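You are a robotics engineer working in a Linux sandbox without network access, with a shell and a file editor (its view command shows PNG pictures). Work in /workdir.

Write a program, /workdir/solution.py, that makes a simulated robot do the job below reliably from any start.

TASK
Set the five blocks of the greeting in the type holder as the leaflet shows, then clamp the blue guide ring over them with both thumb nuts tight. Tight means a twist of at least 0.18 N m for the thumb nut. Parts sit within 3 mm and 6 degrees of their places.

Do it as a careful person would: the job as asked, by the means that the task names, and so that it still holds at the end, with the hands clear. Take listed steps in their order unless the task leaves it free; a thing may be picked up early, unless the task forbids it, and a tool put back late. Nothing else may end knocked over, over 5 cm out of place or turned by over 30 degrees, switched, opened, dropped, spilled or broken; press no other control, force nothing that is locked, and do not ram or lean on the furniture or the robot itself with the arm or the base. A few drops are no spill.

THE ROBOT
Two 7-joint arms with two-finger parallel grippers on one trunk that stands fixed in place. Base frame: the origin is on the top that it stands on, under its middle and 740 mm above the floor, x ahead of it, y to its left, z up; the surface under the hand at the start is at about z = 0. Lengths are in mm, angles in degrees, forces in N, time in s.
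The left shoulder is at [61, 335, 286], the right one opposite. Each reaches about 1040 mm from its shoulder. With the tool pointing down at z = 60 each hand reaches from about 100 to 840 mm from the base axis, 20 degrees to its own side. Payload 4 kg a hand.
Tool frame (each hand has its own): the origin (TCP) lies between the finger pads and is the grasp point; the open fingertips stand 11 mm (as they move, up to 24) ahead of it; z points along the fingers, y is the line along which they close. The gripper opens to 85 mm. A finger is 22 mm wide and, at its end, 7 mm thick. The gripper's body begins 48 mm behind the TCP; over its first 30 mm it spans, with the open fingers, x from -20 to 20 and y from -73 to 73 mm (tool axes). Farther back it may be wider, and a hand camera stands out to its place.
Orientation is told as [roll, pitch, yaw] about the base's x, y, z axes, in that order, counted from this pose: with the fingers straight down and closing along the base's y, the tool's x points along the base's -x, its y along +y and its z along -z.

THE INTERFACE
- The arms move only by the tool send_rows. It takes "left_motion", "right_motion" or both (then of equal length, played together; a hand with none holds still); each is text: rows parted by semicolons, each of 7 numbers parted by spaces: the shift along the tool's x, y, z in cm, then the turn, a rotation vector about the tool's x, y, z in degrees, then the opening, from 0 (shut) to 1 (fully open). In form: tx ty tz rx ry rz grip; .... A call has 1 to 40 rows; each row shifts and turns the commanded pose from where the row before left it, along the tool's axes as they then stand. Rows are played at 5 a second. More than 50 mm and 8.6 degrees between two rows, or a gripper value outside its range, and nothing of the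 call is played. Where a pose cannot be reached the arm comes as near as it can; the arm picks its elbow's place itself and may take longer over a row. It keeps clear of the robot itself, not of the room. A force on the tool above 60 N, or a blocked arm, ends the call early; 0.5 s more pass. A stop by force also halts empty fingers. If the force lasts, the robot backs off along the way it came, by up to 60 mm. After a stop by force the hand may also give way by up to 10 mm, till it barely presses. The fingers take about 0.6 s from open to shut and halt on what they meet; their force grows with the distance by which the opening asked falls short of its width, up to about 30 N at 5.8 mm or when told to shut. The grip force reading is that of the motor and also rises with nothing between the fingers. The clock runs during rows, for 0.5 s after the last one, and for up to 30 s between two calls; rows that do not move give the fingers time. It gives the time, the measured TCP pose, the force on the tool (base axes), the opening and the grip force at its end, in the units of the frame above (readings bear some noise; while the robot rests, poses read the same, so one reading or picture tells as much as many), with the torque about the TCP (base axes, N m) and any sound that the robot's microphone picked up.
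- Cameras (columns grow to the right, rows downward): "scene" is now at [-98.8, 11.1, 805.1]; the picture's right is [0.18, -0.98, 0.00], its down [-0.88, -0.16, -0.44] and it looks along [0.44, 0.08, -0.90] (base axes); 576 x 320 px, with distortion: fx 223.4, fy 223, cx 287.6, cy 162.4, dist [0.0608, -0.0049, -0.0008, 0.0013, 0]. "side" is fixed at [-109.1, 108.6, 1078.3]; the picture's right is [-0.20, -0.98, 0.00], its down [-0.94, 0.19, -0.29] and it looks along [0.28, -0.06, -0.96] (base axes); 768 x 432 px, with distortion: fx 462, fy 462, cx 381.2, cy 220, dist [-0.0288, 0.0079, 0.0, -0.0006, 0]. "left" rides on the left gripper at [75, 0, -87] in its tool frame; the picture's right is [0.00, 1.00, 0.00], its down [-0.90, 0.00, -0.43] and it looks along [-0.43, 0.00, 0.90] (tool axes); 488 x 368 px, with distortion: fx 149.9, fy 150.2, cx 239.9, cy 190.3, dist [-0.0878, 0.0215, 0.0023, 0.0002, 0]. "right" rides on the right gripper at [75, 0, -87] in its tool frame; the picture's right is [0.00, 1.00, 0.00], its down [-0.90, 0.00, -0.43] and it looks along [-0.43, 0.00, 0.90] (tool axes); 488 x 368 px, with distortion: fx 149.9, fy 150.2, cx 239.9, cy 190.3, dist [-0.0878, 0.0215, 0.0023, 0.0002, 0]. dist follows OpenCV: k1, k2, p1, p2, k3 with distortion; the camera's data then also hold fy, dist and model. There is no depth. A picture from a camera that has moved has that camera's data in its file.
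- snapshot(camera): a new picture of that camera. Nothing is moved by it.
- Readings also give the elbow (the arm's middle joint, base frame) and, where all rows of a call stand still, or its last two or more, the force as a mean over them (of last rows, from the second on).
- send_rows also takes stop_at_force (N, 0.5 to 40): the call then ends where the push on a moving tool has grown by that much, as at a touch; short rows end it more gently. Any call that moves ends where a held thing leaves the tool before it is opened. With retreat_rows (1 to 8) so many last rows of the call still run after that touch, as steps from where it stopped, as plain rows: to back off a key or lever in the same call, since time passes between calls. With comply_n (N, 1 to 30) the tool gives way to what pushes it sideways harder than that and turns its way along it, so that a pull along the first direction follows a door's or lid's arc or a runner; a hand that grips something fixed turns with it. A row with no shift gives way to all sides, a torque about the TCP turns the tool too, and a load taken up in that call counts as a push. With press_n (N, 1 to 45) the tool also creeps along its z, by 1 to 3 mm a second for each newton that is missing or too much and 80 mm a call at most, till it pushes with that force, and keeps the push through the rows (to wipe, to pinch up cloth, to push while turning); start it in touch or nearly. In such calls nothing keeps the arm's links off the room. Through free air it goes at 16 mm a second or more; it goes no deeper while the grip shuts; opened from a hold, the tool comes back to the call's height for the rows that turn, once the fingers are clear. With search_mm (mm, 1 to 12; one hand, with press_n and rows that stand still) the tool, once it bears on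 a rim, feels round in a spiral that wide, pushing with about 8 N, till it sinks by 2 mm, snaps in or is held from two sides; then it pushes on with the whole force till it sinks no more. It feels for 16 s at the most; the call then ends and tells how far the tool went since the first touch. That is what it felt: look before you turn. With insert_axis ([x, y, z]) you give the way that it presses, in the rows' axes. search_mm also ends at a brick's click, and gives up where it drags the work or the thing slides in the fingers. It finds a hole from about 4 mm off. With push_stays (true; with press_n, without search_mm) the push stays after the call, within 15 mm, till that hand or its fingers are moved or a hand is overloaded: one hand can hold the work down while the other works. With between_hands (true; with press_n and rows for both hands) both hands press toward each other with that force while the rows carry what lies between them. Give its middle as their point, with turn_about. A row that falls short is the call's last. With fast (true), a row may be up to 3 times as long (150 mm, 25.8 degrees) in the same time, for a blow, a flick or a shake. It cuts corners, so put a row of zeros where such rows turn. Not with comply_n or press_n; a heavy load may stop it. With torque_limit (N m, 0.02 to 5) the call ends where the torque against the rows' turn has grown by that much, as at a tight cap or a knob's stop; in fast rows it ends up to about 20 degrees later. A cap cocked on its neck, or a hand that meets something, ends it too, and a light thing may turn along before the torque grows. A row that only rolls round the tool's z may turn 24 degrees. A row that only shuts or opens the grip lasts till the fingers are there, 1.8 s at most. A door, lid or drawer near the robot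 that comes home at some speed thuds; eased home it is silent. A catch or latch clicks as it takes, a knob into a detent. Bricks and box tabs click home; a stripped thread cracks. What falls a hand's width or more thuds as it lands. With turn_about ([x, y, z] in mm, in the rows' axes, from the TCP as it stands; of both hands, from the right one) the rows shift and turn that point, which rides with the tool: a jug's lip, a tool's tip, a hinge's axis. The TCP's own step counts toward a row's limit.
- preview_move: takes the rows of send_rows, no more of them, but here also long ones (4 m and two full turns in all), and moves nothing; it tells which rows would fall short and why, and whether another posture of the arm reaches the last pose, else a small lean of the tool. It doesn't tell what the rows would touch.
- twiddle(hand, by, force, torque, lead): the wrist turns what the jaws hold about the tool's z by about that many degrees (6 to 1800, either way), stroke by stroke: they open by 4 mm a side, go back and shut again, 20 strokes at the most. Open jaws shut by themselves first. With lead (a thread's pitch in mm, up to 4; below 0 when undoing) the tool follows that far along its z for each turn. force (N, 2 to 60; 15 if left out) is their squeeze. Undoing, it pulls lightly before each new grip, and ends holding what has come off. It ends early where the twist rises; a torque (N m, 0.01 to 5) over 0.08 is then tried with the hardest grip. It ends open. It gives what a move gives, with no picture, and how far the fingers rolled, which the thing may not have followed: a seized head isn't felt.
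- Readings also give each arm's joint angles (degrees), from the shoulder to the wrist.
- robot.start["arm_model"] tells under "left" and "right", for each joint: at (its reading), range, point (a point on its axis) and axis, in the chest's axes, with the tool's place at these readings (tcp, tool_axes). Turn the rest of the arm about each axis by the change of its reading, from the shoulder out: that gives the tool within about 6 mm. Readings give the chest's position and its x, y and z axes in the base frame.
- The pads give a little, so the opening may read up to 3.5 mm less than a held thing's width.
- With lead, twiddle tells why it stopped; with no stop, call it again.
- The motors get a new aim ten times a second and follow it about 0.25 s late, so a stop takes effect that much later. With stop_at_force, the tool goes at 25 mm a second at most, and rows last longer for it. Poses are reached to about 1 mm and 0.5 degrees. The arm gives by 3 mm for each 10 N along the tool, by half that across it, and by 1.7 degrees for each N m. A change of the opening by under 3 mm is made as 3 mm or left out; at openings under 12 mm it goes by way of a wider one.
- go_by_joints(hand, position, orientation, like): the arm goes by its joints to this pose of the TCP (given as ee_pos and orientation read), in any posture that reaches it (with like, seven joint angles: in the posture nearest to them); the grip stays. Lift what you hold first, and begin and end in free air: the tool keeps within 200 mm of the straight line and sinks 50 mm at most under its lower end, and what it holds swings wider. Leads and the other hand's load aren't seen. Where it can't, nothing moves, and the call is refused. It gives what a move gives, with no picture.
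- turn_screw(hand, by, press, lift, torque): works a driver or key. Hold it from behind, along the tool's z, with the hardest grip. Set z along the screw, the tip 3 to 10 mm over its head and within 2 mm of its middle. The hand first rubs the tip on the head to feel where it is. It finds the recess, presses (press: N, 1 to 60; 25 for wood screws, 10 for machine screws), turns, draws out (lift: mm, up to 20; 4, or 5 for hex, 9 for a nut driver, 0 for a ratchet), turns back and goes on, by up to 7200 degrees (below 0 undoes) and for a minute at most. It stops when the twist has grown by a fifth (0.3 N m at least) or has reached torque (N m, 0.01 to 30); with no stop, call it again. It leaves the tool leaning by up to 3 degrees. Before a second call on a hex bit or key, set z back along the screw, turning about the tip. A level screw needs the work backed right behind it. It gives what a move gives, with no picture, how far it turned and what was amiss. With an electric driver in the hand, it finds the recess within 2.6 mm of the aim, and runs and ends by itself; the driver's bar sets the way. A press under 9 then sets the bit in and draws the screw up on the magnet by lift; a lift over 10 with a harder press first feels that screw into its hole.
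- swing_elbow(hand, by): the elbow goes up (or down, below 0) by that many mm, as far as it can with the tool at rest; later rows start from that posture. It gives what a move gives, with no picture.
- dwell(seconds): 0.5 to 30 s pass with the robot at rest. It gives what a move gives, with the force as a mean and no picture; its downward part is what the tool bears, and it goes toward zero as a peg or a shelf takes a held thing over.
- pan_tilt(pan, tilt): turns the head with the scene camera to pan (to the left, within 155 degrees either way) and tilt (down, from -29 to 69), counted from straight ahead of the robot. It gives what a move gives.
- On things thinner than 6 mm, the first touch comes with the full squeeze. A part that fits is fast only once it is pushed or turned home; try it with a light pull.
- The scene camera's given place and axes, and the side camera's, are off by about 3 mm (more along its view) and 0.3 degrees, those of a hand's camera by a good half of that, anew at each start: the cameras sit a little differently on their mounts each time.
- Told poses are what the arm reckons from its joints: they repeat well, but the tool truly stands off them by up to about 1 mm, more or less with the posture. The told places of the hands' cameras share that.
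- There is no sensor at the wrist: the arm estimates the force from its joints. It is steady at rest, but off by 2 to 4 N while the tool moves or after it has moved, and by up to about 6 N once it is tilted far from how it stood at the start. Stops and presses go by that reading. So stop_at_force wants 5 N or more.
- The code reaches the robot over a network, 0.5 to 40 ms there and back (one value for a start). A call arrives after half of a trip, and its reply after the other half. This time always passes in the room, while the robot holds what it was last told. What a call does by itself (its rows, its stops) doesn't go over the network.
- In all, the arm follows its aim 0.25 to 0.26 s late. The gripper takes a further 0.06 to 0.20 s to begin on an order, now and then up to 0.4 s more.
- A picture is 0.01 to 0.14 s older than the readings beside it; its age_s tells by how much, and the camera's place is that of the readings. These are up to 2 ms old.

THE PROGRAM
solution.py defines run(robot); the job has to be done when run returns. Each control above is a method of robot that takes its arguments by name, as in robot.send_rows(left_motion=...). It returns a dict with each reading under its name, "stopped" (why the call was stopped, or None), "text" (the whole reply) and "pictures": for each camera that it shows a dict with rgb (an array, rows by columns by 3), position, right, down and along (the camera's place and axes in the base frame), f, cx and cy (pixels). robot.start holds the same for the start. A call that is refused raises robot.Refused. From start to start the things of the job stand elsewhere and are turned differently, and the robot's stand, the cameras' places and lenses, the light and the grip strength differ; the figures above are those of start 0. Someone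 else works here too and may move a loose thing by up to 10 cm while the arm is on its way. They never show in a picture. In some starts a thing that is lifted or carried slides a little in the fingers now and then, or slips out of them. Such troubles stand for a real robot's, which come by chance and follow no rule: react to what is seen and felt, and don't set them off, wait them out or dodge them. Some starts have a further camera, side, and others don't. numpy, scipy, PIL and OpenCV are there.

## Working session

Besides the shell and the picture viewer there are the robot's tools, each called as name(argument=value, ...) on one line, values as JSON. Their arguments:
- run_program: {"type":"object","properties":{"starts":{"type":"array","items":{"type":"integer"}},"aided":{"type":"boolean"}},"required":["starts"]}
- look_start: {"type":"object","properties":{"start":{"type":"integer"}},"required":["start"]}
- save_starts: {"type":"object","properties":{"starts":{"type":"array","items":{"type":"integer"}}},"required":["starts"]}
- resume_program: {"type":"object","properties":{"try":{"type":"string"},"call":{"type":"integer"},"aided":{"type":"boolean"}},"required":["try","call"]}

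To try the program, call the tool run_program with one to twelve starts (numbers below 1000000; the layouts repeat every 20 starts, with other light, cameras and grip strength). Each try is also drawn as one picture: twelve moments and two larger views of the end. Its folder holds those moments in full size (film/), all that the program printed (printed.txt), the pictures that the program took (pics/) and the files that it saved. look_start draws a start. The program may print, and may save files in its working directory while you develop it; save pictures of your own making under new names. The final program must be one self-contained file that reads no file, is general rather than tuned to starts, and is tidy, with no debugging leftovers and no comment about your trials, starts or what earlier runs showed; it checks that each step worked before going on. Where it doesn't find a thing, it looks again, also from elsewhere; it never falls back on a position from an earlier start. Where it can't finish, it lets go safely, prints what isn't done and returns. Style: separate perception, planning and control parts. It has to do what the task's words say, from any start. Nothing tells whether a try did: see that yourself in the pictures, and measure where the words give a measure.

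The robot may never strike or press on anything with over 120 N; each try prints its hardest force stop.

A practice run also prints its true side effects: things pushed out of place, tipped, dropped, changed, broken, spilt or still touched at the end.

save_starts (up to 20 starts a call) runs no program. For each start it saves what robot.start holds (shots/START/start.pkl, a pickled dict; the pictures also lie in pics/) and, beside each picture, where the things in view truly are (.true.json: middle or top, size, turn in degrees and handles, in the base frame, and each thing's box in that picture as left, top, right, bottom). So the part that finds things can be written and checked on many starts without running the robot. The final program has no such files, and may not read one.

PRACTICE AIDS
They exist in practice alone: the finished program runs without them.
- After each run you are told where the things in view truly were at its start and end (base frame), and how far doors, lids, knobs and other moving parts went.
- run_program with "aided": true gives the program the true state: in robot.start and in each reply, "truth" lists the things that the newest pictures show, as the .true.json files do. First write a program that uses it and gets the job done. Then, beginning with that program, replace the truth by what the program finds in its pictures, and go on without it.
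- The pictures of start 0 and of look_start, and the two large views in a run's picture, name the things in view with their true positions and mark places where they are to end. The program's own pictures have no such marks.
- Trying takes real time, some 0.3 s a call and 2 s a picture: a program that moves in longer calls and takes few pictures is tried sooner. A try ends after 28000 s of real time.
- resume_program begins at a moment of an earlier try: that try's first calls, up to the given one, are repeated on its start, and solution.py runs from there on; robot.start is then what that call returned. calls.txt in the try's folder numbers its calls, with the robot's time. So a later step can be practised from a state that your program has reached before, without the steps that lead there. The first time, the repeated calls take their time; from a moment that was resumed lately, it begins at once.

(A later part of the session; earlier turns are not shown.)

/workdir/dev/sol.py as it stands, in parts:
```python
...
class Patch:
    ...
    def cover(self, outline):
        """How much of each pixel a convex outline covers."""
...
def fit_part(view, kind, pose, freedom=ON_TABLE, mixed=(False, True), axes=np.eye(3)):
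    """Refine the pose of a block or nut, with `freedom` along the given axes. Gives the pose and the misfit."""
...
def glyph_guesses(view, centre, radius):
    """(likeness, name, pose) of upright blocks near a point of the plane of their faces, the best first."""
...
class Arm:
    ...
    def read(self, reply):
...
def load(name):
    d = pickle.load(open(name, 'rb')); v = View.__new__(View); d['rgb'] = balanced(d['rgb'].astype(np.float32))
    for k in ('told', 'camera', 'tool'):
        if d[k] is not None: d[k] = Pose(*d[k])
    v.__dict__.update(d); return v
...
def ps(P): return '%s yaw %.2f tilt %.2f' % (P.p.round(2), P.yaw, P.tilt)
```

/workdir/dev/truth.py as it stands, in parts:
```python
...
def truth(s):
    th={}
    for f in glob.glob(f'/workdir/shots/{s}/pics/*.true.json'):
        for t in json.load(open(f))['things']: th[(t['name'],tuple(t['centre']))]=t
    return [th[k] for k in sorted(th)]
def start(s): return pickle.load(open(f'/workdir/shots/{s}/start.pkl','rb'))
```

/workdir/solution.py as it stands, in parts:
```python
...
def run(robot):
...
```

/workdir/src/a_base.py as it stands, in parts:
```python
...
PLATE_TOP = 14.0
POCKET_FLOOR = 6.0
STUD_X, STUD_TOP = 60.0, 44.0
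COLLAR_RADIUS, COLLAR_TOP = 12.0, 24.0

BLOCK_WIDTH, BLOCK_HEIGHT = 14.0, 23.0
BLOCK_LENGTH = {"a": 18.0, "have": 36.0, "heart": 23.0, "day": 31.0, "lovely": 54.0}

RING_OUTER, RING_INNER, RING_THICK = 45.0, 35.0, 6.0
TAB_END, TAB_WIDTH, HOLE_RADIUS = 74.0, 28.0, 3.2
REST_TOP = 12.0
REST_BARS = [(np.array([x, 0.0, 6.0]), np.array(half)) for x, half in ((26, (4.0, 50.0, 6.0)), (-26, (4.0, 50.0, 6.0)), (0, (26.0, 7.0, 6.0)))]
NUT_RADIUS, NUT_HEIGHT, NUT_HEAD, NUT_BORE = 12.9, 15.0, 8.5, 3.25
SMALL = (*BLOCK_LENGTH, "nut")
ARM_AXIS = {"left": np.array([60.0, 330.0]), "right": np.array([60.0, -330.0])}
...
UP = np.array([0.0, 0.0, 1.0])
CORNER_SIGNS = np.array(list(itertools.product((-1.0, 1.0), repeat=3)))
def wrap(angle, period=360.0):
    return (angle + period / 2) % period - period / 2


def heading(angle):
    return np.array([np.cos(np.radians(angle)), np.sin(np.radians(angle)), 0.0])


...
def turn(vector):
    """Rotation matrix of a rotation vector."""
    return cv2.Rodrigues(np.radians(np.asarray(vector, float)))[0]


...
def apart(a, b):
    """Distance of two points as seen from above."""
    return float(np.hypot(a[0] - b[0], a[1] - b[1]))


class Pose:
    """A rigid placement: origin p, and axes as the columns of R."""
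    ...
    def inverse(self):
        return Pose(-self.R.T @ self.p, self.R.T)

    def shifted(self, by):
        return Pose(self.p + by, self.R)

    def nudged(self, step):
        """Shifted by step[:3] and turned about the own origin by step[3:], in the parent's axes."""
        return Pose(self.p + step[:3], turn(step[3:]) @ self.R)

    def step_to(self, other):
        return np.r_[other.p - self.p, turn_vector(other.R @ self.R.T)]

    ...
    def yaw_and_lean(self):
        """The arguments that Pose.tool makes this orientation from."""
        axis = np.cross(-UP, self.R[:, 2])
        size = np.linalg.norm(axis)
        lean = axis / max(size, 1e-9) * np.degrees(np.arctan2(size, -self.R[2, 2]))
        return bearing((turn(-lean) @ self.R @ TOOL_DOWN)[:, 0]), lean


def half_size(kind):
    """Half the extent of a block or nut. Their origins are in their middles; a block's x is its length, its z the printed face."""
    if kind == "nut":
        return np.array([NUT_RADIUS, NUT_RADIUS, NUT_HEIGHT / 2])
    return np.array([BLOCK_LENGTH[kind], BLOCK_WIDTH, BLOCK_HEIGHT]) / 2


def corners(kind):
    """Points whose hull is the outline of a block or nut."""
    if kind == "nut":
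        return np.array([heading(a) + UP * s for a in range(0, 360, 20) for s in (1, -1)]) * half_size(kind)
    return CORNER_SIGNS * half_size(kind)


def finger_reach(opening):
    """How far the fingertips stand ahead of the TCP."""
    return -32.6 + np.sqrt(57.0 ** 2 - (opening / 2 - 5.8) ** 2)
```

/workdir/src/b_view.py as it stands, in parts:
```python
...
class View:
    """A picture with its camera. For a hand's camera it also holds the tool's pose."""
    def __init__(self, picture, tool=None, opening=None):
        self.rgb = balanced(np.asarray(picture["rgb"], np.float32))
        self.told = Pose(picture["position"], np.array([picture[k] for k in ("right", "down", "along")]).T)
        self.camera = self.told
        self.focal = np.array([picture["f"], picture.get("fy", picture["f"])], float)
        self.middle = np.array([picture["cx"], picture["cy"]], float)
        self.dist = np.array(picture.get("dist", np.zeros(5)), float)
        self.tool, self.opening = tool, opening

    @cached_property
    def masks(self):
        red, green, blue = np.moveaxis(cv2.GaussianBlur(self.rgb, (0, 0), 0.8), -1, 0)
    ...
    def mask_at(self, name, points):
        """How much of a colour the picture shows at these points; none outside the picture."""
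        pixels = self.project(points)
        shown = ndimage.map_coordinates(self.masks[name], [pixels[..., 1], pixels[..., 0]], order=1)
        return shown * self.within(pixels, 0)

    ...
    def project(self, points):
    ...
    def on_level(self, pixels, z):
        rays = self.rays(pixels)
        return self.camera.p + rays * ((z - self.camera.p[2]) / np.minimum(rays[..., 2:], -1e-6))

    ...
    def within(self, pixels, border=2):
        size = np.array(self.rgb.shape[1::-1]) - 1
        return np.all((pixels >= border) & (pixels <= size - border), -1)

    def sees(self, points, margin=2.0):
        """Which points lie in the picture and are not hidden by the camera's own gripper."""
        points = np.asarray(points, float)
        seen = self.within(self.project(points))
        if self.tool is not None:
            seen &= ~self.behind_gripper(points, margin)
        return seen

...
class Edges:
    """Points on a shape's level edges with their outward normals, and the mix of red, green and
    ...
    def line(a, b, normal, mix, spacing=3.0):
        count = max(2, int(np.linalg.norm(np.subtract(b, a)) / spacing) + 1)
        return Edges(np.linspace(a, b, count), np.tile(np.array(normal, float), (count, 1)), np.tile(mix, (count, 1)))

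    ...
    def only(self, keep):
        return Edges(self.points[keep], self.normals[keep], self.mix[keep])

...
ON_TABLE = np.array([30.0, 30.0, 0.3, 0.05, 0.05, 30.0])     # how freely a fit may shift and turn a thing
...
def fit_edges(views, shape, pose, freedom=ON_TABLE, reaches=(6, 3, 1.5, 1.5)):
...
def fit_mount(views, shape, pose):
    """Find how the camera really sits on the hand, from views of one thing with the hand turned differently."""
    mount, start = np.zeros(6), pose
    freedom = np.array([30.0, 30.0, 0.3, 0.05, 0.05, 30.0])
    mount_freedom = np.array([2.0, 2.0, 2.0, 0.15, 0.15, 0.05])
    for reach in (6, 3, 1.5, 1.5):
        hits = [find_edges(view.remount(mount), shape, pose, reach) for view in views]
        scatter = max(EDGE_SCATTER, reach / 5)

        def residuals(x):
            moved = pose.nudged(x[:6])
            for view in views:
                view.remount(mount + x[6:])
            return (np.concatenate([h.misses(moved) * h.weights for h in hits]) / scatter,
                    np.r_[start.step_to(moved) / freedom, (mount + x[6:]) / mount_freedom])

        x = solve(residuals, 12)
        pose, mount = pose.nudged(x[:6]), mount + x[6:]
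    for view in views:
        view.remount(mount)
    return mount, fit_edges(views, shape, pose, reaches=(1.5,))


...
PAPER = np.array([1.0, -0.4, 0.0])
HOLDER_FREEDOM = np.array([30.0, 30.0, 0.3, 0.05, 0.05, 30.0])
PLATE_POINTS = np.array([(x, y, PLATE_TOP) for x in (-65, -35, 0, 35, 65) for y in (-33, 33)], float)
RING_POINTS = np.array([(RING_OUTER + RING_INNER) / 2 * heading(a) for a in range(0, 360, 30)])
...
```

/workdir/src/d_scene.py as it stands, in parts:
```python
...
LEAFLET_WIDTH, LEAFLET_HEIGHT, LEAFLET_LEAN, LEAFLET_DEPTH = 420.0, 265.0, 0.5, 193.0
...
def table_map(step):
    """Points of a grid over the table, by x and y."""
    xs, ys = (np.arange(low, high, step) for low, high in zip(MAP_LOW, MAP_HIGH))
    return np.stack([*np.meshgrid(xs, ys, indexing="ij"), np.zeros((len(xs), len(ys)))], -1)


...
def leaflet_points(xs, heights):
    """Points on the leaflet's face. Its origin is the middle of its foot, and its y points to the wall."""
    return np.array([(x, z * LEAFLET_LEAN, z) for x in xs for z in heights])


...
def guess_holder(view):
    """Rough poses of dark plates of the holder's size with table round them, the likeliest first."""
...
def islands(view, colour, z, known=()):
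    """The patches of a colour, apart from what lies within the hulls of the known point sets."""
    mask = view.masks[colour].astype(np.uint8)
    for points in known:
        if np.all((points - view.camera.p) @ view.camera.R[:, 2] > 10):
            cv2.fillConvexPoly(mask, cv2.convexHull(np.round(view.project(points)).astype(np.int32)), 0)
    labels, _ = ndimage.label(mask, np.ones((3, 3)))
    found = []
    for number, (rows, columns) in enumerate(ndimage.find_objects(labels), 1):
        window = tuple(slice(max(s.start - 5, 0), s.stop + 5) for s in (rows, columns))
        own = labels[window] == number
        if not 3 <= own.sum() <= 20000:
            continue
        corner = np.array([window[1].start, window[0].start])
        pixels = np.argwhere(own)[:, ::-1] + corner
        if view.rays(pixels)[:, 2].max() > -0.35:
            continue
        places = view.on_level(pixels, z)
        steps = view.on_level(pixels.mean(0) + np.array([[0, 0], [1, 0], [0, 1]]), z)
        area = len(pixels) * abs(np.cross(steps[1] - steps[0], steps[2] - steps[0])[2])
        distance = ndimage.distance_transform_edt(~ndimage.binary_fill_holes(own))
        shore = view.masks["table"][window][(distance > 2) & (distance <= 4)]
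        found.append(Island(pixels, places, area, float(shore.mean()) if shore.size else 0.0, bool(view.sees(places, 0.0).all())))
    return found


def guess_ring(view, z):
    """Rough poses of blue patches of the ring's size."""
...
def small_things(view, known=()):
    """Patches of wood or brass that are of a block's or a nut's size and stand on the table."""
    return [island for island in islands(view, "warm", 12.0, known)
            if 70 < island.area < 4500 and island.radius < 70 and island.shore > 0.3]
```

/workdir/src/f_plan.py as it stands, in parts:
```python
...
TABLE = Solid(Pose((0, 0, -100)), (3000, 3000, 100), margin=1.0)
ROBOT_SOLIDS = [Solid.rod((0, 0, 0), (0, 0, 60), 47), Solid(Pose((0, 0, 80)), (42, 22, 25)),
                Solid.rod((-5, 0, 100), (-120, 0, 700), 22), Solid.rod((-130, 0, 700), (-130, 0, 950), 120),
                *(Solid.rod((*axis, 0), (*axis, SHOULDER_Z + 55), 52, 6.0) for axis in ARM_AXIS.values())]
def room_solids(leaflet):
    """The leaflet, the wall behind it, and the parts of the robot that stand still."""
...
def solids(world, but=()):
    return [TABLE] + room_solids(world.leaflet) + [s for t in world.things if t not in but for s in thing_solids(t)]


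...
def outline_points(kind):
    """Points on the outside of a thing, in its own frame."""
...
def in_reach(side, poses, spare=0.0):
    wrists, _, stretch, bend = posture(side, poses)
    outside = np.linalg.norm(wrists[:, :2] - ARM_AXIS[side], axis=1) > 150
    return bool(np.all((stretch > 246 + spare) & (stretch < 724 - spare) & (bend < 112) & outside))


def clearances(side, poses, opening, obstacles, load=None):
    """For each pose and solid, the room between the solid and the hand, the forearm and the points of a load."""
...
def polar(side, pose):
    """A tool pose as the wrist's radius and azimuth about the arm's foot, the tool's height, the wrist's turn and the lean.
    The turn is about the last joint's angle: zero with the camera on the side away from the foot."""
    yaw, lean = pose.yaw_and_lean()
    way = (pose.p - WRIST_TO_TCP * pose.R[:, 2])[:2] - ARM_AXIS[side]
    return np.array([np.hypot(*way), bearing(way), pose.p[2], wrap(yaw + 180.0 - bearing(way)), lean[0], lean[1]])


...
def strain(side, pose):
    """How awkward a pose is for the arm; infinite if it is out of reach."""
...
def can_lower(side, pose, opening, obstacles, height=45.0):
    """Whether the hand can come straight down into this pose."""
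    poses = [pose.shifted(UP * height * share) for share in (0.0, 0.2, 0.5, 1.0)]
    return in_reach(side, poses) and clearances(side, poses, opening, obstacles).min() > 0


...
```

```bash
cd /workdir; git add -A src dev/*.py build.sh >/dev/null 2>&1; git commit -qm "perception and planning drafts" ; python3 - <<'E'
import re
p='src/b_view.py'; s=open(p).read()
s=s.replace('''        self.tool, self.opening = tool, opening

''','''        self.tool, self.opening = tool, opening
        self.blind = np.zeros(self.rgb.shape[:2], np.uint8)

''',1)
s=s.replace('''    def sees(self, points, margin=2.0):
        """Which points lie in the picture and are not hidden by the camera's own gripper."""
        points = np.asarray(points, float)
        seen = self.within(self.project(points))
        if self.tool is not None:
''','''    def shadow(self, hulls):
        """The pixels that the convex hulls of some point sets cover."""
        mask = np.zeros_like(self.blind)
        for points in hulls:
            if np.all((points - self.camera.p) @ self.camera.R[:, 2] > 10):
                cv2.fillConvexPoly(mask, cv2.convexHull(np.round(self.project(points)).astype(np.int32)), 1)
        return mask

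    def hide(self, hulls):
        """Mark what a held thing keeps the camera from seeing."""
        self.blind = cv2.dilate(self.shadow(hulls), np.ones((7, 7), np.uint8))

    def sees(self, points, margin=2.0):
        """Which points lie in the picture and are not hidden by the camera's own gripper or its load."""
        points = np.asarray(points, float)
        pixels = self.project(points)
        seen = self.within(pixels) & (ndimage.map_coordinates(self.blind, [pixels[..., 1], pixels[..., 0]], order=0) == 0)
        if self.tool is not None:
''',1)
s=s.replace("    freedom = np.array([30.0, 30.0, 0.3, 0.05, 0.05, 30.0])\n","").replace("start.step_to(moved) / freedom, (mount","start.step_to(moved) / ON_TABLE, (mount")
s=s.replace("HOLDER_FREEDOM = np.array([30.0, 30.0, 0.3, 0.05, 0.05, 30.0])\n","")
open(p,'w').write(s)

p='src/d_scene.py'; s=open(p).read()
s=s.replace('''    mask = view.masks[colour].astype(np.uint8)
    for points in known:
        if np.all((points - view.camera.p) @ view.camera.R[:, 2] > 10):
            cv2.fillConvexPoly(mask, cv2.convexHull(np.round(view.project(points)).astype(np.int32)), 0)
    labels, _ = ndimage.label(mask, np.ones((3, 3)))
''','''    labels, _ = ndimage.label(view.masks[colour] * (1 - (view.shadow(known) | view.blind)), np.ones((3, 3)))
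''',1)
s=s.rstrip('\n')+'\n\n\n'
open(p,'w').write(s)

p='src/a_base.py'; s=open(p).read()
s=s.replace('''POCKET_FLOOR = 6.0
''','''POCKET_FLOOR = 6.0
POCKET_PLAY = 0.45              # between the set type and each wall of the pocket
''',1)
s=s.replace('''COLLAR_RADIUS, COLLAR_TOP = 12.0, 24.0''','''COLLAR_RADIUS, COLLAR_TOP = 12.0, 24.0''')
s=s.replace('''"lovely": 54.0}
''','''"lovely": 54.0}
SLOTS = {"a": (-18.0, 14.0), "have": (9.0, 14.0), "heart": (-15.5, -14.0), "day": (11.5, -14.0), "lovely": (0.0, 0.0)}    # in the leaflet's order
''',1)
s=s.replace('''def finger_reach(opening):''','''def hulls(kind):
    """Point sets whose hulls cover a block, a nut or the ring. The ring's origin is in its upper face."""
    if kind != "ring":
        return [corners(kind)]
    disc = [RING_OUTER * heading(a) - UP * z for a in range(0, 360, 20) for z in (0, RING_THICK)]
    return [np.array(disc), (CORNER_SIGNS - UP) * [TAB_END, TAB_WIDTH / 2, RING_THICK / 2]]


def finger_reach(opening):''',1)
s=s.rstrip('\n')+'\n\n\n'
open(p,'w').write(s)
for p in ('src/b_view.py','src/c_block.py','src/f_plan.py'):
    s=open(p).read().rstrip('\n')+'\n\n\n'; open(p,'w').write(s)
E
cat > src/e_world.py <<'E'
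# ======================================================================================
# Perception: what is known to be where
# ======================================================================================

CLOSE_RANGE = 235.0         # from farther than this a small thing is noted but not told apart
GOOD_MISFIT = 0.2
STANDING = np.array([30.0, 30.0, 0.02, 0.01, 0.01, 30.0])
NUT_STANDING = np.array([30.0, 30.0, 0.02, 0.01, 0.01, 0.01])
HALF_TURN = Pose.level((0, 0, 0), 180.0)


@dataclass(eq=False)
class Thing:
    kind: str               # a block's name, "nut", "ring", "rest", "holder" or "unknown"
    pose: Pose
    view: View = None       # the close view that the pose was last measured in
    radius: float = 0.0     # of an unknown thing
    sureness: float = 0.0   # that a block's print is read the right way up; of other things, that they are there
    placed: bool = False
    visits: int = 0


def fit_standing(view, kind, pose, mixed=(False, True)):
    return fit_part(view, kind, pose, NUT_STANDING if kind == "nut" else STANDING, mixed)


def reading_sureness(view, name, pose, misfit):
    """How much better a block fits this way round than the other; below zero if it fits worse."""
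    return 2 * np.log(fit_standing(view, name, pose @ HALF_TURN, (True,))[1] / misfit)


def identify(view, island):
    """The upright block or nut that explains an island or a part of it, or None."""
    found = []
    centre = view.on_level(island.pixels.mean(0), BLOCK_HEIGHT)
    for likeness, name, pose in glyph_guesses(view, centre, island.radius)[:2]:
        if likeness > 0.65:
            found.append((name, *fit_standing(view, name, pose)))
    brass = island.pixels[view.masks["brass"][island.pixels[:, 1], island.pixels[:, 0]] > 0.5]
    if len(brass) > 25:
        pose = Pose(view.on_level(brass.mean(0), NUT_HEIGHT - 2) - UP * (NUT_HEIGHT / 2 - 2))
        found.append(("nut", *fit_standing(view, "nut", pose, (False, False, True))))
    kind, pose, misfit = min(found, key=lambda f: f[2], default=(None, None, 1.0))
    note("identify", island.centre.round(), int(island.area), [(k, round(m, 3)) for k, _, m in found])  #dbg
    return (kind, pose, misfit) if misfit < GOOD_MISFIT else None


def is_close(view, point, extra=0.0):
    return view.tool is not None and np.linalg.norm(point - view.camera.p) < CLOSE_RANGE + extra


def is_bare(view, points):
    """Whether the picture shows nothing but table where these points should be."""
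    return view.mask_at("table", points).mean() > 0.85


def is_gone(view, thing):
    """Whether the picture shows bare table in the place of a small thing."""
    if np.linalg.norm(thing.pose.p - view.camera.p) > (400 if view.tool else 1400):
        return False
    spread = 5.0 if thing.kind != "unknown" and view.tool else 14.0
    points = thing.pose.p + np.array([(x, y, 0) for x in (-1, -0.5, 0, 0.5, 1) for y in (-1, -0.5, 0, 0.5, 1)]) * spread
    return view.mask_at("table", points).min() > 0.5


class World:
    """The things on the table, kept up to date by every picture that it is shown."""

    def __init__(self, leaflet):
        self.leaflet = leaflet
        self.things = []
        self.table = np.zeros(table_map(20.0).shape[:2], bool)

    def all(self, kind, placed=False):
        return [t for t in self.things if t.kind == kind and t.placed == placed]

    def one(self, kind, placed=False):
        return next(iter(self.all(kind, placed)), None)

    @property
    def holder(self):
        return self.one("holder")

    def forget(self, things):
        self.things = [t for t in self.things if t not in things]

    def replace(self, thing):
        self.forget(self.all(thing.kind))
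        self.things.append(thing)

    def on_table(self, points, margin):
        """Whether points lie well inside the hull of the table that has been seen."""
        sides = ConvexHull(table_map(20.0)[self.table][:, :2]).equations
        return (np.asarray(points)[..., :2] @ sides[:, :2].T + sides[:, 2]).max(-1) < -margin

    def observe(self, view, held=None):
        self.table |= ndimage.binary_opening(view.mask_at("table", table_map(20.0)) > 0.9, np.ones((3, 3)))
        if view.tool is not None:
            self.observe_leaflet(view)
        self.observe_holder(view)
        if held != "ring" and not self.one("ring", placed=True):
            self.observe_ring(view)
        self.observe_small_things(view)

    def observe_leaflet(self, view):
        def foot(eye):
            edges = Edges.line((15 - LEAFLET_WIDTH / 2, 0, 0), (LEAFLET_WIDTH / 2 - 15, 0, 0), (0, -1, 0), PAPER, 5.0)
            return edges.only(np.linalg.norm(edges.points - eye, axis=1) < 300)

        if len(foot(self.leaflet.inverse()(view.camera.p)).points) > 30:
            fit = fit_edges([view], foot, self.leaflet, np.array([10.0, 10.0, 0.01, 0.01, 0.01, 1.0]))
            if fit.share > 0.7 and fit.count > 25:
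                self.leaflet = fit.pose

    def measure_holder(self, view, pose):
        if not is_close(view, pose.p, 50.0):
            return None
        shape = partial(holder_shape, ringed=bool(self.one("ring", placed=True)))
        fit = fit_edges([view], shape, pose, ON_TABLE, (9, 5, 3, 1.5, 1.5))
        note("holder fit", ps(fit.pose), round(fit.share, 2), fit.count, round(fit.spread))  #dbg
        return fit.pose if fit.share > 0.6 and fit.count > 45 and fit.spread > 20 else None

    def observe_holder(self, view):
        if self.holder:
            pose = self.measure_holder(view, self.holder.pose)
            if pose:
                self.move_holder(pose, view)
                return
            if view.mask_at("table", self.holder.pose(PLATE_POINTS)).mean() > 0.45:
                self.holder.view, self.holder.sureness = None, 0.0
            if self.holder.view and not is_close(view, self.holder.pose.p):
                return
        for guess, score in guess_holder(view):
            pose = self.measure_holder(view, guess)
            if pose or score > max(1.33, self.holder.sureness if self.holder else 0.0):
                if self.holder is None:
                    self.things.append(Thing("holder", guess))
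                self.move_holder(pose or guess, view if pose else None, score)
                return

    def move_holder(self, pose, view, sureness=np.inf):
        """The holder keeps the way round that it had, and what is in it goes along."""
        holder = self.holder
        if abs(wrap(pose.yaw - holder.pose.yaw)) > 90:
            pose = pose @ HALF_TURN
        for thing in self.things:
            if thing.placed:
                thing.pose = pose @ holder.pose.inverse() @ thing.pose
        holder.pose, holder.view, holder.sureness, holder.visits = pose, view, np.inf if view else sureness, 0

    def observe_ring(self, view):
        self.forget([ring for ring in self.all("ring") if is_bare(view, ring.pose(RING_POINTS))])
        ring = self.one("ring")
        for guess in ([ring.pose] if ring else []) + guess_ring(view, REST_TOP + RING_THICK):
            if is_close(view, guess.p, 30.0):
                fit = fit_edges([view], ring_shape, guess, np.array([30.0, 30.0, 10.0, 3.0, 3.0, 30.0]), (10, 6, 3, 1.5, 1.5))
                note("ring fit", ps(fit.pose), round(fit.share, 2), fit.count)  #dbg
                if fit.share > 0.6 and fit.count > 50:
                    self.move_ring(fit.pose, view)
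                    return
            if (ring is None or view.mask_at("blue", ring.pose(RING_POINTS)).mean() < 0.4 and apart(ring.pose.p, guess.p) > 25) \
                    and self.on_table(guess.p, 30.0):
                self.move_ring(guess, None)
                return

    def move_ring(self, pose, view):
        for top in (RING_THICK, REST_TOP + RING_THICK):
            if view and abs(pose.p[2] - top) < 4 and pose.tilt < 3:
                level = Pose.level(view.on_level(view.project(pose.p), top), pose.yaw)
                pose = fit_edges([view], ring_shape, level, STANDING, (3, 1.5, 1.5)).pose
        self.replace(Thing("ring", pose, view))
        if abs(pose.p[2] - REST_TOP - RING_THICK) < 1:
            self.replace(Thing("rest", Pose.level(pose.p * [1, 1, 0], pose.yaw)))

    def observe_small_things(self, view):
        self.forget([t for t in self.things if not t.placed and t.kind in SMALL + ("unknown",) and is_gone(view, t)])
        known = [t.pose(corners(t.kind) * 1.15) for t in self.things if t.kind in SMALL and (t.placed or self.track(view, t))]
        for rest in self.all("rest"):
            known += [rest.pose(centre + CORNER_SIGNS * (half + 3)) for centre, half in REST_BARS]
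        known.append(self.leaflet(leaflet_points((-LEAFLET_WIDTH / 2, LEAFLET_WIDTH / 2), (0, LEAFLET_HEIGHT))))
        for _ in range(3):
            count = len(known)
            for island in small_things(view, known):
                if not self.on_table(island.centre, 15.0):
                    continue
                found = identify(view, island) if island.whole and is_close(view, island.centre) else None
                if found:
                    known.append(self.add_part(view, *found).pose(corners(found[0]) * 1.15))
                else:
                    self.add_unknown(view, island)
            if len(known) == count:
                break

    def track(self, view, thing):
        """Measure a known part anew where it was. Tells whether it is still there."""
        if not (is_close(view, thing.pose.p) and view.sees(thing.pose(corners(thing.kind)), 0.0).all()):
            return False
        pose, misfit = fit_standing(view, thing.kind, thing.pose)
        step = thing.pose.step_to(pose)
        note("track", thing.kind, step[[0, 1, 5]].round(1), round(misfit, 3))  #dbg
        if misfit > 0.75 * GOOD_MISFIT or np.linalg.norm(step[:3]) > 5 or abs(step[5]) > 6:
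            return False
        self.update_part(view, thing, pose, misfit)
        return True

    @staticmethod
    def update_part(view, thing, pose, misfit):
        thing.pose, thing.view = pose, view
        if thing.kind != "nut" and thing.sureness < 2:
            thing.sureness += reading_sureness(view, thing.kind, pose, misfit)
            note("sureness", thing.kind, round(thing.sureness, 2))  #dbg
            if thing.sureness < 0:
                thing.pose, thing.sureness = pose @ HALF_TURN, -thing.sureness

    def add_part(self, view, kind, pose, misfit):
        thing = Thing(kind, pose)
        self.update_part(view, thing, pose, misfit)
        reach = {"unknown": 8 + half_size(kind)[0], **dict.fromkeys(SMALL, 13.0)}
        self.forget([t for t in self.things if not t.placed and apart(t.pose.p, pose.p) < reach.get(t.kind, 0.0)])
        self.forget(self.all(kind) if kind != "nut" else [])
        self.things.append(thing)
        return thing

    def add_unknown(self, view, island):
        ring = self.one("ring")
        if ring and apart(ring.pose.p, island.centre) < 62 and not is_close(view, island.centre):
            return
        for thing in self.things:
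            if thing.kind in SMALL and np.all(np.abs(thing.pose.inverse()(island.centre)[:2]) < half_size(thing.kind)[:2] + 9):
                return
            if thing.kind == "unknown" and apart(thing.pose.p, island.centre) < 18:
                if is_close(view, island.centre) and island.whole:
                    thing.pose, thing.radius = Pose(island.centre), min(island.radius, 30.0)
                thing.sureness += island.shore
                return
        self.things.append(Thing("unknown", Pose(island.centre), radius=min(island.radius, 30.0), sureness=island.shore))


E
cat > src/g_grasp.py <<'E'
# ======================================================================================
# Planning: grasps, and the moves that bring a thing to its seat
# ======================================================================================

LEANS = (0.0, 12.0, -12.0, 24.0, -24.0, 36.0, -36.0)
WEDGE = 12.0                # the tilt with which the last block is worked in between the others
TOP_GRIP = 4.7              # how much of the last block the fingers hold
FINGER_HALF = 11.0


@dataclass
class Grasp:
    tool: Pose              # in the frame of the thing
    width: float
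    opening: float          # on the way to the thing
    release: float          # on the way from it
    effort: float


@dataclass
class Move:
    side: str
    grasp: Grasp
    target: Pose            # of the thing: its seat, or a free spot on the way there
    final: bool


def grasps_at(tips, yaw, width, lean=0.0, effort=0.0, gaps=(7.0, 3.5)):
    """Grasps that lean about the closing line, with the lower corners of the fingertips at the height of a point."""
    lift = FINGER_HALF * abs(np.sin(np.radians(lean)))
    tool = Pose.tool(tips + UP * lift, yaw) @ Pose(R=turn((0, lean, 0))) @ Pose(-UP * finger_reach(width))
    return [Grasp(tool, width, width + 2 * gap, width + 5.0, effort + abs(lean) / 30 + (gaps[0] - gap) / 8) for gap in gaps]


def ring_grasps(pose, leans):
    """By the wall, so that the ring stays round; the fingertips stay clear of what it lies on."""
    depth = min(RING_THICK + 1.5, pose.p[2] - 1.5)
    return [grasp for angle in (90, 270, 70, 110, 250, 290) for flip in (90, -90) for lean in leans
            for grasp in grasps_at(39.1 * heading(angle) - UP * min(depth + FINGER_HALF * abs(np.sin(np.radians(lean))), pose.p[2] - 1.5),
                                   angle + flip, 11.2, lean, abs(wrap(angle - 90, 180)) / 20, (5.5,))]


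def seating_grasps(kind, pose):
    """The grasps in which a thing can be put into its seat."""
    if kind == "ring":
        return ring_grasps(pose, LEANS[:5])
    if kind == "nut":
        return [grasp for yaw in range(0, 360, 15) for grasp in grasps_at(UP * (4 - NUT_HEIGHT / 2), yaw, 2 * NUT_RADIUS)]
    if kind == "lovely":
        return [grasp for yaw in (90, 270) for grasp in grasps_at(UP * (BLOCK_HEIGHT / 2 - TOP_GRIP), yaw, BLOCK_LENGTH[kind])]
    return [grasp for yaw in (0, 180) for grasp in grasps_at(UP * (11 - BLOCK_HEIGHT / 2), yaw, BLOCK_WIDTH)]


def carrying_grasps(kind, pose):
    """The grasps in which a thing can be set down elsewhere on the table."""
    if kind == "ring":
        return ring_grasps(Pose(UP * RING_THICK), LEANS[:3])
    if kind == "holder":
        return [grasp for y in (33.7, -33.7) for yaw in (0, 180) for lean in LEANS[:5]
                for grasp in grasps_at(np.array([0, y, POCKET_FLOOR + 1.5]), yaw, 24.4, lean, gaps=(7.5,))]
    tips = UP * (3.0 - half_size(kind)[2])
    if kind == "nut":
        return [grasp for yaw in range(0, 360, 30) for lean in LEANS for grasp in grasps_at(tips, yaw, 2 * NUT_RADIUS, lean)]
    return [grasp for yaw, width in ((0, BLOCK_WIDTH), (90, BLOCK_LENGTH[kind])) for flip in (0, 180) for lean in LEANS
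            for grasp in grasps_at(tips + UP * 4, yaw + flip, width, lean, yaw / 300)]


def seats(kind, world):
    """Poses in the holder's frame in which a thing is where it belongs."""
    if kind in SLOTS:
        return [Pose((*SLOTS[kind], POCKET_FLOOR + BLOCK_HEIGHT / 2))]
    if kind == "ring":
        return [Pose.level(UP * (COLLAR_TOP + RING_THICK), yaw) for yaw in (0, 180)]
    taken = [world.holder.pose.inverse()(nut.pose.p)[0] for nut in world.all("nut", placed=True)]
    studs = [x for x in (STUD_X, -STUD_X) if all(x * other < 0 for other in taken)]
    return [Pose.level((x, 0, COLLAR_TOP + RING_THICK + NUT_HEIGHT / 2), yaw) for x in studs for yaw in range(0, 360, 45)]


def wedged(seat, sign):
    """The last block's pose, tilted so that its foot leads with the edge on the side of that sign."""
    edge = Pose((0, sign * BLOCK_WIDTH / 2, -BLOCK_HEIGHT / 2))
    return seat @ edge @ Pose(R=turn((-sign * WEDGE, 0, 0))) @ edge.inverse()


def wedge_sides(side, seat, grasp, obstacles):
    """The sides to which the hand can tilt the last block, the easier first."""
    tools = {sign: wedged(seat.shifted(UP * BLOCK_HEIGHT), sign) @ grasp.tool for sign in (1, -1)}
    return sorted((sign for sign, tool in tools.items() if strain(side, tool) < np.inf and can_lower(side, tool, grasp.width, obstacles, 20.0)),
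                  key=lambda sign: strain(side, tools[sign]))


def seat_strain(side, kind, tool):
    """A nut is begun with the wrist in the middle of its range."""
    return strain(side, tool) + (np.inf if kind == "nut" and abs(polar(side, tool)[3]) > 50 else 0.0)


def can_seat(side, kind, seat, grasp, obstacles):
    tool = seat @ grasp.tool
    if seat_strain(side, kind, tool) == np.inf or not can_lower(side, tool, grasp.release, obstacles):
        return False
    if kind == "nut":
        sweep = [tool @ Pose.level((0, 0, 0), angle) for angle in range(0, 360, 30)]
        return clearances(side, sweep, 40.0, [solid for solid in obstacles if solid not in ROBOT_SOLIDS]).min() > 0
    return kind != "lovely" or bool(wedge_sides(side, seat, grasp, obstacles))


def round_holder(world, but=()):
    """The obstacles to a hand that works in the holder."""
    return solids(world, [t for t in world.things if t.placed or t.kind == "holder" or t in but])


def takes(side, pose, grasps, obstacles):
    """(cost, grasp) of the grasps in which a hand can take a thing that lies so, the easiest first."""
    for cost, grasp in sorted(((strain(side, pose @ grasp.tool) + grasp.effort, grasp) for grasp in grasps), key=lambda o: o[0]):
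        if cost < np.inf and can_lower(side, pose @ grasp.tool, grasp.opening, obstacles):
            yield cost, grasp


def direct_move(side, thing, pose, world, holder=None):
    """The move that brings a thing from this pose straight into its seat, or None."""
    obstacles, round_it = solids(world, [thing]), round_holder(world, [thing])
    targets = [(holder or world.holder.pose) @ seat for seat in seats(thing.kind, world)]
    options = []
    for cost, grasp in itertools.islice(takes(side, pose, seating_grasps(thing.kind, pose), obstacles), 6):
        options += [(cost + seat_strain(side, thing.kind, target @ grasp.tool), grasp, target) for target in targets]
    for cost, grasp, target in sorted(options, key=lambda o: o[0]):
        if cost < np.inf and can_seat(side, thing.kind, target, grasp, round_it):
            return Move(side, grasp, target, True)
    return None


def is_free(world, kind, pose, obstacles, room):
    points = pose(outline_points(kind))
    return world.on_table(points, 40.0).all() and all(solid.distance(points).min() > room for solid in obstacles if solid is not TABLE)


def free_spots(kind, near, side, world, obstacles):
    """Places on the table that suit an arm and have room all round, the nearest to a point first."""
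    height, size = (RING_THICK, TAB_END) if kind == "ring" else (half_size(kind)[2], half_size(kind)[0])
    spots = table_map(20.0)[ndimage.binary_erosion(world.table)] + UP * height
    radius = np.linalg.norm(spots[:, :2] - ARM_AXIS[side], axis=1)
    room = np.min([solid.distance(spots) for solid in obstacles if solid is not TABLE], 0) - size
    cost = np.linalg.norm(spots - near, axis=1) + 3 * np.maximum(np.abs(radius - 470) - 160, 0) + 3 * np.maximum(40 - room, 0)
    good = (radius > 260) & (radius < 700) & (room > 15) & world.on_table(spots, 50.0 + size)
    return spots[good][np.argsort(cost[good])]


def relay_move(side, main, thing, world):
    """A move to a free spot from which the main arm can bring the thing straight into its seat, or None."""
    obstacles = solids(world, [thing])
    options = list(itertools.islice(takes(side, thing.pose, carrying_grasps(thing.kind, thing.pose), obstacles), 4))
    spots = [spot for spot in free_spots(thing.kind, (thing.pose.p + world.holder.pose.p) / 2, main, world, obstacles)
             if 200 < apart(spot, ARM_AXIS[side]) < 760]
    for spot in spots[:60:2] if options else ():
        targets = [Pose.level(spot, thing.pose.yaw + turned) for turned in range(0, 360, 30)]
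        pairs = [(cost + strain(side, target @ grasp.tool) + abs(wrap(target.yaw - thing.pose.yaw)) / 400, grasp, target)
                 for cost, grasp in options for target in targets]
        for cost, grasp, target in sorted(pairs, key=lambda o: o[0])[:12]:
            if cost < np.inf and can_lower(side, target @ grasp.tool, grasp.opening, obstacles) and direct_move(main, thing, target, world):
                return Move(side, grasp, target, False)
    return None


def other(side):
    return "left" if side == "right" else "right"


def next_move(main, thing, world):
    return (direct_move(main, thing, thing.pose, world) or relay_move(main, main, thing, world)
            or relay_move(other(main), main, thing, world))


def drop_off(side, kind, grasp, near, world):
    """Poses on the table in which a held thing can be set down."""
    obstacles = solids(world)
    for spot in free_spots(kind, near, side, world, obstacles)[::3]:
        targets = sorted((Pose.level(spot, yaw) for yaw in range(0, 360, 30)), key=lambda t: strain(side, t @ grasp.tool))
        for target in targets[:3]:
            if strain(side, target @ grasp.tool) < np.inf and can_lower(side, target @ grasp.tool, grasp.opening, obstacles):
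                yield target


def is_workable(side, holder, world):
    """Whether an arm can put all that is still to come into a holder that stands so."""
    obstacles = [TABLE] + room_solids(world.leaflet)
    studs = [holder((x, 0, 55.0)) for x in (STUD_X, -STUD_X)]
    if not in_reach(side, [Pose.tool(stud, 0.0) for stud in studs], 12.0):
        return False
    for kind in (*SLOTS, "ring", "nut"):
        if kind != "nut" and world.one(kind, placed=True):
            continue
        grasps = seating_grasps(kind, Pose(UP * (REST_TOP + RING_THICK)))
        for _, alike in itertools.groupby(seats(kind, world), key=lambda seat: seat.p[0]):
            if not any(can_seat(side, kind, holder @ seat, grasp, obstacles) for seat in alike for grasp in grasps):
                return False
    return True


def holder_slide(side, main, world):
    """The shortest straight slide of the holder to where the main arm can work in it, or None."""
    holder, obstacles = world.holder, round_holder(world)
    options = list(takes(side, holder.pose, carrying_grasps("holder", holder.pose), obstacles))
    for distance, turned, direction in itertools.product((15, 30, 45, 65, 90, 120, 160), (0, 20, -20), range(0, 360, 20)) if options else ():
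        way = [holder.pose.nudged(share * np.r_[distance * heading(direction), 0, 0, turned]) for share in np.linspace(0.2, 1, 5)]
        short = way[-1].shifted(-8 * heading(direction))
        if all(is_free(world, "holder", pose, obstacles, 3.0) for pose in way) and is_workable(main, way[-1], world) and is_workable(main, short, world):
            for _, grasp in options:
                if all(strain(side, pose @ grasp.tool) < np.inf and can_lower(side, pose @ grasp.tool, grasp.opening, obstacles) for pose in way):
                    return Move(side, grasp, way[-1], False)
    return None


def burden(side, holder, world):
    """A rough count of the extra moves that the job takes with this arm as the main one."""
    total = 0.0 if is_workable(side, holder, world) else 3.5
    for thing in world.things:
        if thing.kind in SMALL + ("ring",) and not thing.placed and not direct_move(side, thing, thing.pose, world, holder):
            reached = any(takes(side, thing.pose, carrying_grasps(thing.kind, thing.pose), solids(world, [thing])))
            total += (1.0 if reached else 3.0) * (3.0 if thing.kind == "ring" else 1.0)
    return total + abs(apart(holder.p, ARM_AXIS[side]) - 450) / 200


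E
cat > build.sh <<'E'
#!/bin/bash
# usage: build.sh            the final file
#        build.sh dev [exp]  with logging, and an experiment's run() at the end
if [ "$1" = dev ]; then shift; cat src/[a-z]_*.py dev/dbg.py "$@" > solution.py; else cat src/[a-z]_*.py | grep -v '#dbg$' > solution.py; fi
cat src/[a-z]_*.py dev/dbg.py > dev/sol.py
python3 -m py_compile solution.py
E
cat >> dev/dbg.py <<'E'
QUIET = []
def note(*a):
    if not QUIET: print('   ', *a)
E
cat > dev/t7.py <<'E'
from sol import *
from truth import truth, start
import time,sys
def true_world(s):
    T=truth(s); g=lambda n:[Pose.level(t['centre'],t['yaw']) for t in T if n in t['name']]
    w=World(g('leaflet')[0]@Pose([0,-96.5,-133]))
    S=start(s)
    for c,p in S['pictures'].items():
        w.table |= ndimage.binary_opening(View(p).mask_at("table", table_map(20.0)) > 0.9, np.ones((3, 3)))
    w.table = ndimage.binary_closing(w.table, np.ones((5,5)))
    def add(k,p,z): p.p[2]=z; w.things.append(Thing(k,p))
    add('holder',g('holder')[0],0); add('ring',g('guide')[0],18); add('rest',g('rest')[0],0)
    for k in SLOTS: add(k,g({'a':'shortest'}.get(k,k))[0],11.5)
    for p in g('nut'): add('nut',Pose(p.p),7.5)
    return w
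if __name__=='__main__':
  for s in map(int,sys.argv[1:]) if sys.argv[1:] else range(20):
    w=true_world(s); t=time.time()
    opts=sorted((burden(side,w.holder.pose@Pose.level((0,0,0),k),w),side,k) for side in ARM_AXIS for k in (0,180))
    _,main,k=opts[0]; w.holder.pose=w.holder.pose@Pose.level((0,0,0),k)
    out='%2d %s %s t%.1f'%(s,main,[(round(b,1),sd[0]) for b,sd,_ in opts],time.time()-t)
    if not is_workable(main,w.holder.pose,w):
        t=time.time(); m=holder_slide(main,main,w) or holder_slide(other(main),main,w)
        if m: out+=' SLIDE %s %s t%.1f'%(m.side[0],w.holder.pose.step_to(m.target)[[0,1,5]].round(),time.time()-t); w.holder.pose=m.target
        else: out+=' NO SLIDE'; print(out); continue
    for kind in (*SLOTS,'ring','nut','nut'):
        th=w.one(kind); t=time.time(); out+=' | '+kind
        for i in range(3):
            m=next_move(main,th,w)
            if m is None: out+=' NONE'; break
            lean=np.linalg.norm(m.grasp.tool.yaw_and_lean()[1])
            if not m.final: out+=' R(%s,%d,w%d)'%(m.side[0],lean,m.grasp.width)
            elif lean>1: out+=' lean%d'%lean
            th.pose=m.target
            if m.final: break
        th.placed=True
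        if time.time()-t>1: out+=' t%.1f'%(time.time()-t)
    print(out,flush=True)
E
./build.sh dev; python3 dev/t7.py
```

```text
 0 right [(1.1, 'r'), (1.1, 'r'), (8.3, 'l'), (9.3, 'l')] t0.4 | a | have R(r,0,w36) | heart | day | lovely | ring | nut | nut
 1 left [(1.3, 'l'), (1.3, 'l'), (2.8, 'r'), (3.8, 'r')] t0.4 | a | have R(l,12,w36) | heart | day | lovely | ring | nut | nut
 2 left [(0.1, 'l'), (0.1, 'l'), (5.2, 'r'), (6.2, 'r')] t0.4 | a | have | heart | day | lovely | ring | nut | nut
 3 right [(3.5, 'r'), (4.5, 'r'), (5.5, 'l'), (6.5, 'l')] t0.4 | a | have R(r,12,w36) | heart R(r,12,w14) | day R(r,12,w31) | lovely | ring | nut | nut
 4 left [(1.8, 'l'), (1.8, 'l'), (21.4, 'r'), (21.4, 'r')] t0.4 | a | have | heart | day | lovely | ring | nut | nut R(l,12,w25)
 5 left [(1.3, 'l'), (1.3, 'l'), (9.9, 'r'), (9.9, 'r')] t0.4 | a | have | heart | day | lovely | ring | nut R(l,12,w25) | nut
 6 left [(1.1, 'l'), (1.1, 'l'), (2.4, 'r'), (3.4, 'r')] t0.4 | a | have | heart | day | lovely R(l,12,w14) | ring | nut | nut
 7 left [(0.6, 'l'), (0.6, 'l'), (19.8, 'r'), (19.8, 'r')] t0.4 | a | have | heart | day | lovely | ring lean12 | nut | nut
 8 right [(3.1, 'r'), (3.1, 'r'), (6.3, 'l'), (6.3, 'l')] t0.4 | a R(r,24,w14) | have | heart R(r,24,w14) | day | lovely | ring | nut | nut
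 9 right [(5.7, 'r'), (5.7, 'r'), (9.6, 'l'), (10.6, 'l')] t0.4 | a R(l,0,w14) | have | heart R(r,24,w23) | day | lovely R(r,12,w54) | ring | nut | nut
10 left [(1.3, 'l'), (2.3, 'l'), (15.5, 'r'), (15.5, 'r')] t0.5 | a | have | heart | day | lovely | ring | nut R(l,12,w25) | nut
11 left [(2.3, 'l'), (2.3, 'l'), (11.7, 'r'), (11.7, 'r')] t0.4 | a | have | heart | day | lovely | ring | nut R(l,11,w25) | nut R(l,24,w25)
12 left [(2.5, 'l'), (2.5, 'l'), (7.5, 'r'), (7.5, 'r')] t0.4 | a | have | heart | day | lovely R(l,12,w54) | ring | nut R(l,24,w25) | nut
13 right [(0.2, 'r'), (0.2, 'r'), (1.4, 'l'), (1.4, 'l')] t0.4 | a | have | heart | day | lovely | ring | nut | nut
14 right [(8.5, 'r'), (10.5, 'r'), (15.6, 'l'), (15.6, 'l')] t0.5 SLIDE r [15.  0.  0.] t0.0 | a R(r,24,w14) | have R(r,12,w36) | heart | day R(r,12,w31) | lovely | ring | nut R(r,24,w25) | nut
15 left [(1.3, 'l'), (1.3, 'l'), (3.8, 'r'), (4.8, 'r')] t0.4 | a R(l,12,w18) | have | heart | day | lovely | ring | nut | nut
16 left [(9.7, 'l'), (9.7, 'l'), (15.2, 'r'), (15.2, 'r')] t0.4 SLIDE l [ 50.  42. -20.] t0.8 | a | have | heart | day | lovely | ring | nut | nut
17 left [(0.4, 'l'), (0.4, 'l'), (23.2, 'r'), (23.2, 'r')] t0.5 | a | have | heart | day | lovely | ring | nut | nut
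18 left [(0.4, 'l'), (1.4, 'l'), (8.6, 'r'), (9.6, 'r')] t0.4 | a | have | heart | day | lovely | ring | nut | nut
19 right [(6.8, 'r'), (6.8, 'r'), (15.0, 'l'), (15.0, 'l')] t0.5 | a R(r,12,w14) | have R(r,36,w14) | heart | day R(l,0,w14) | lovely R(r,12,w54) | ring | nut | nutbash: git: command not found
```

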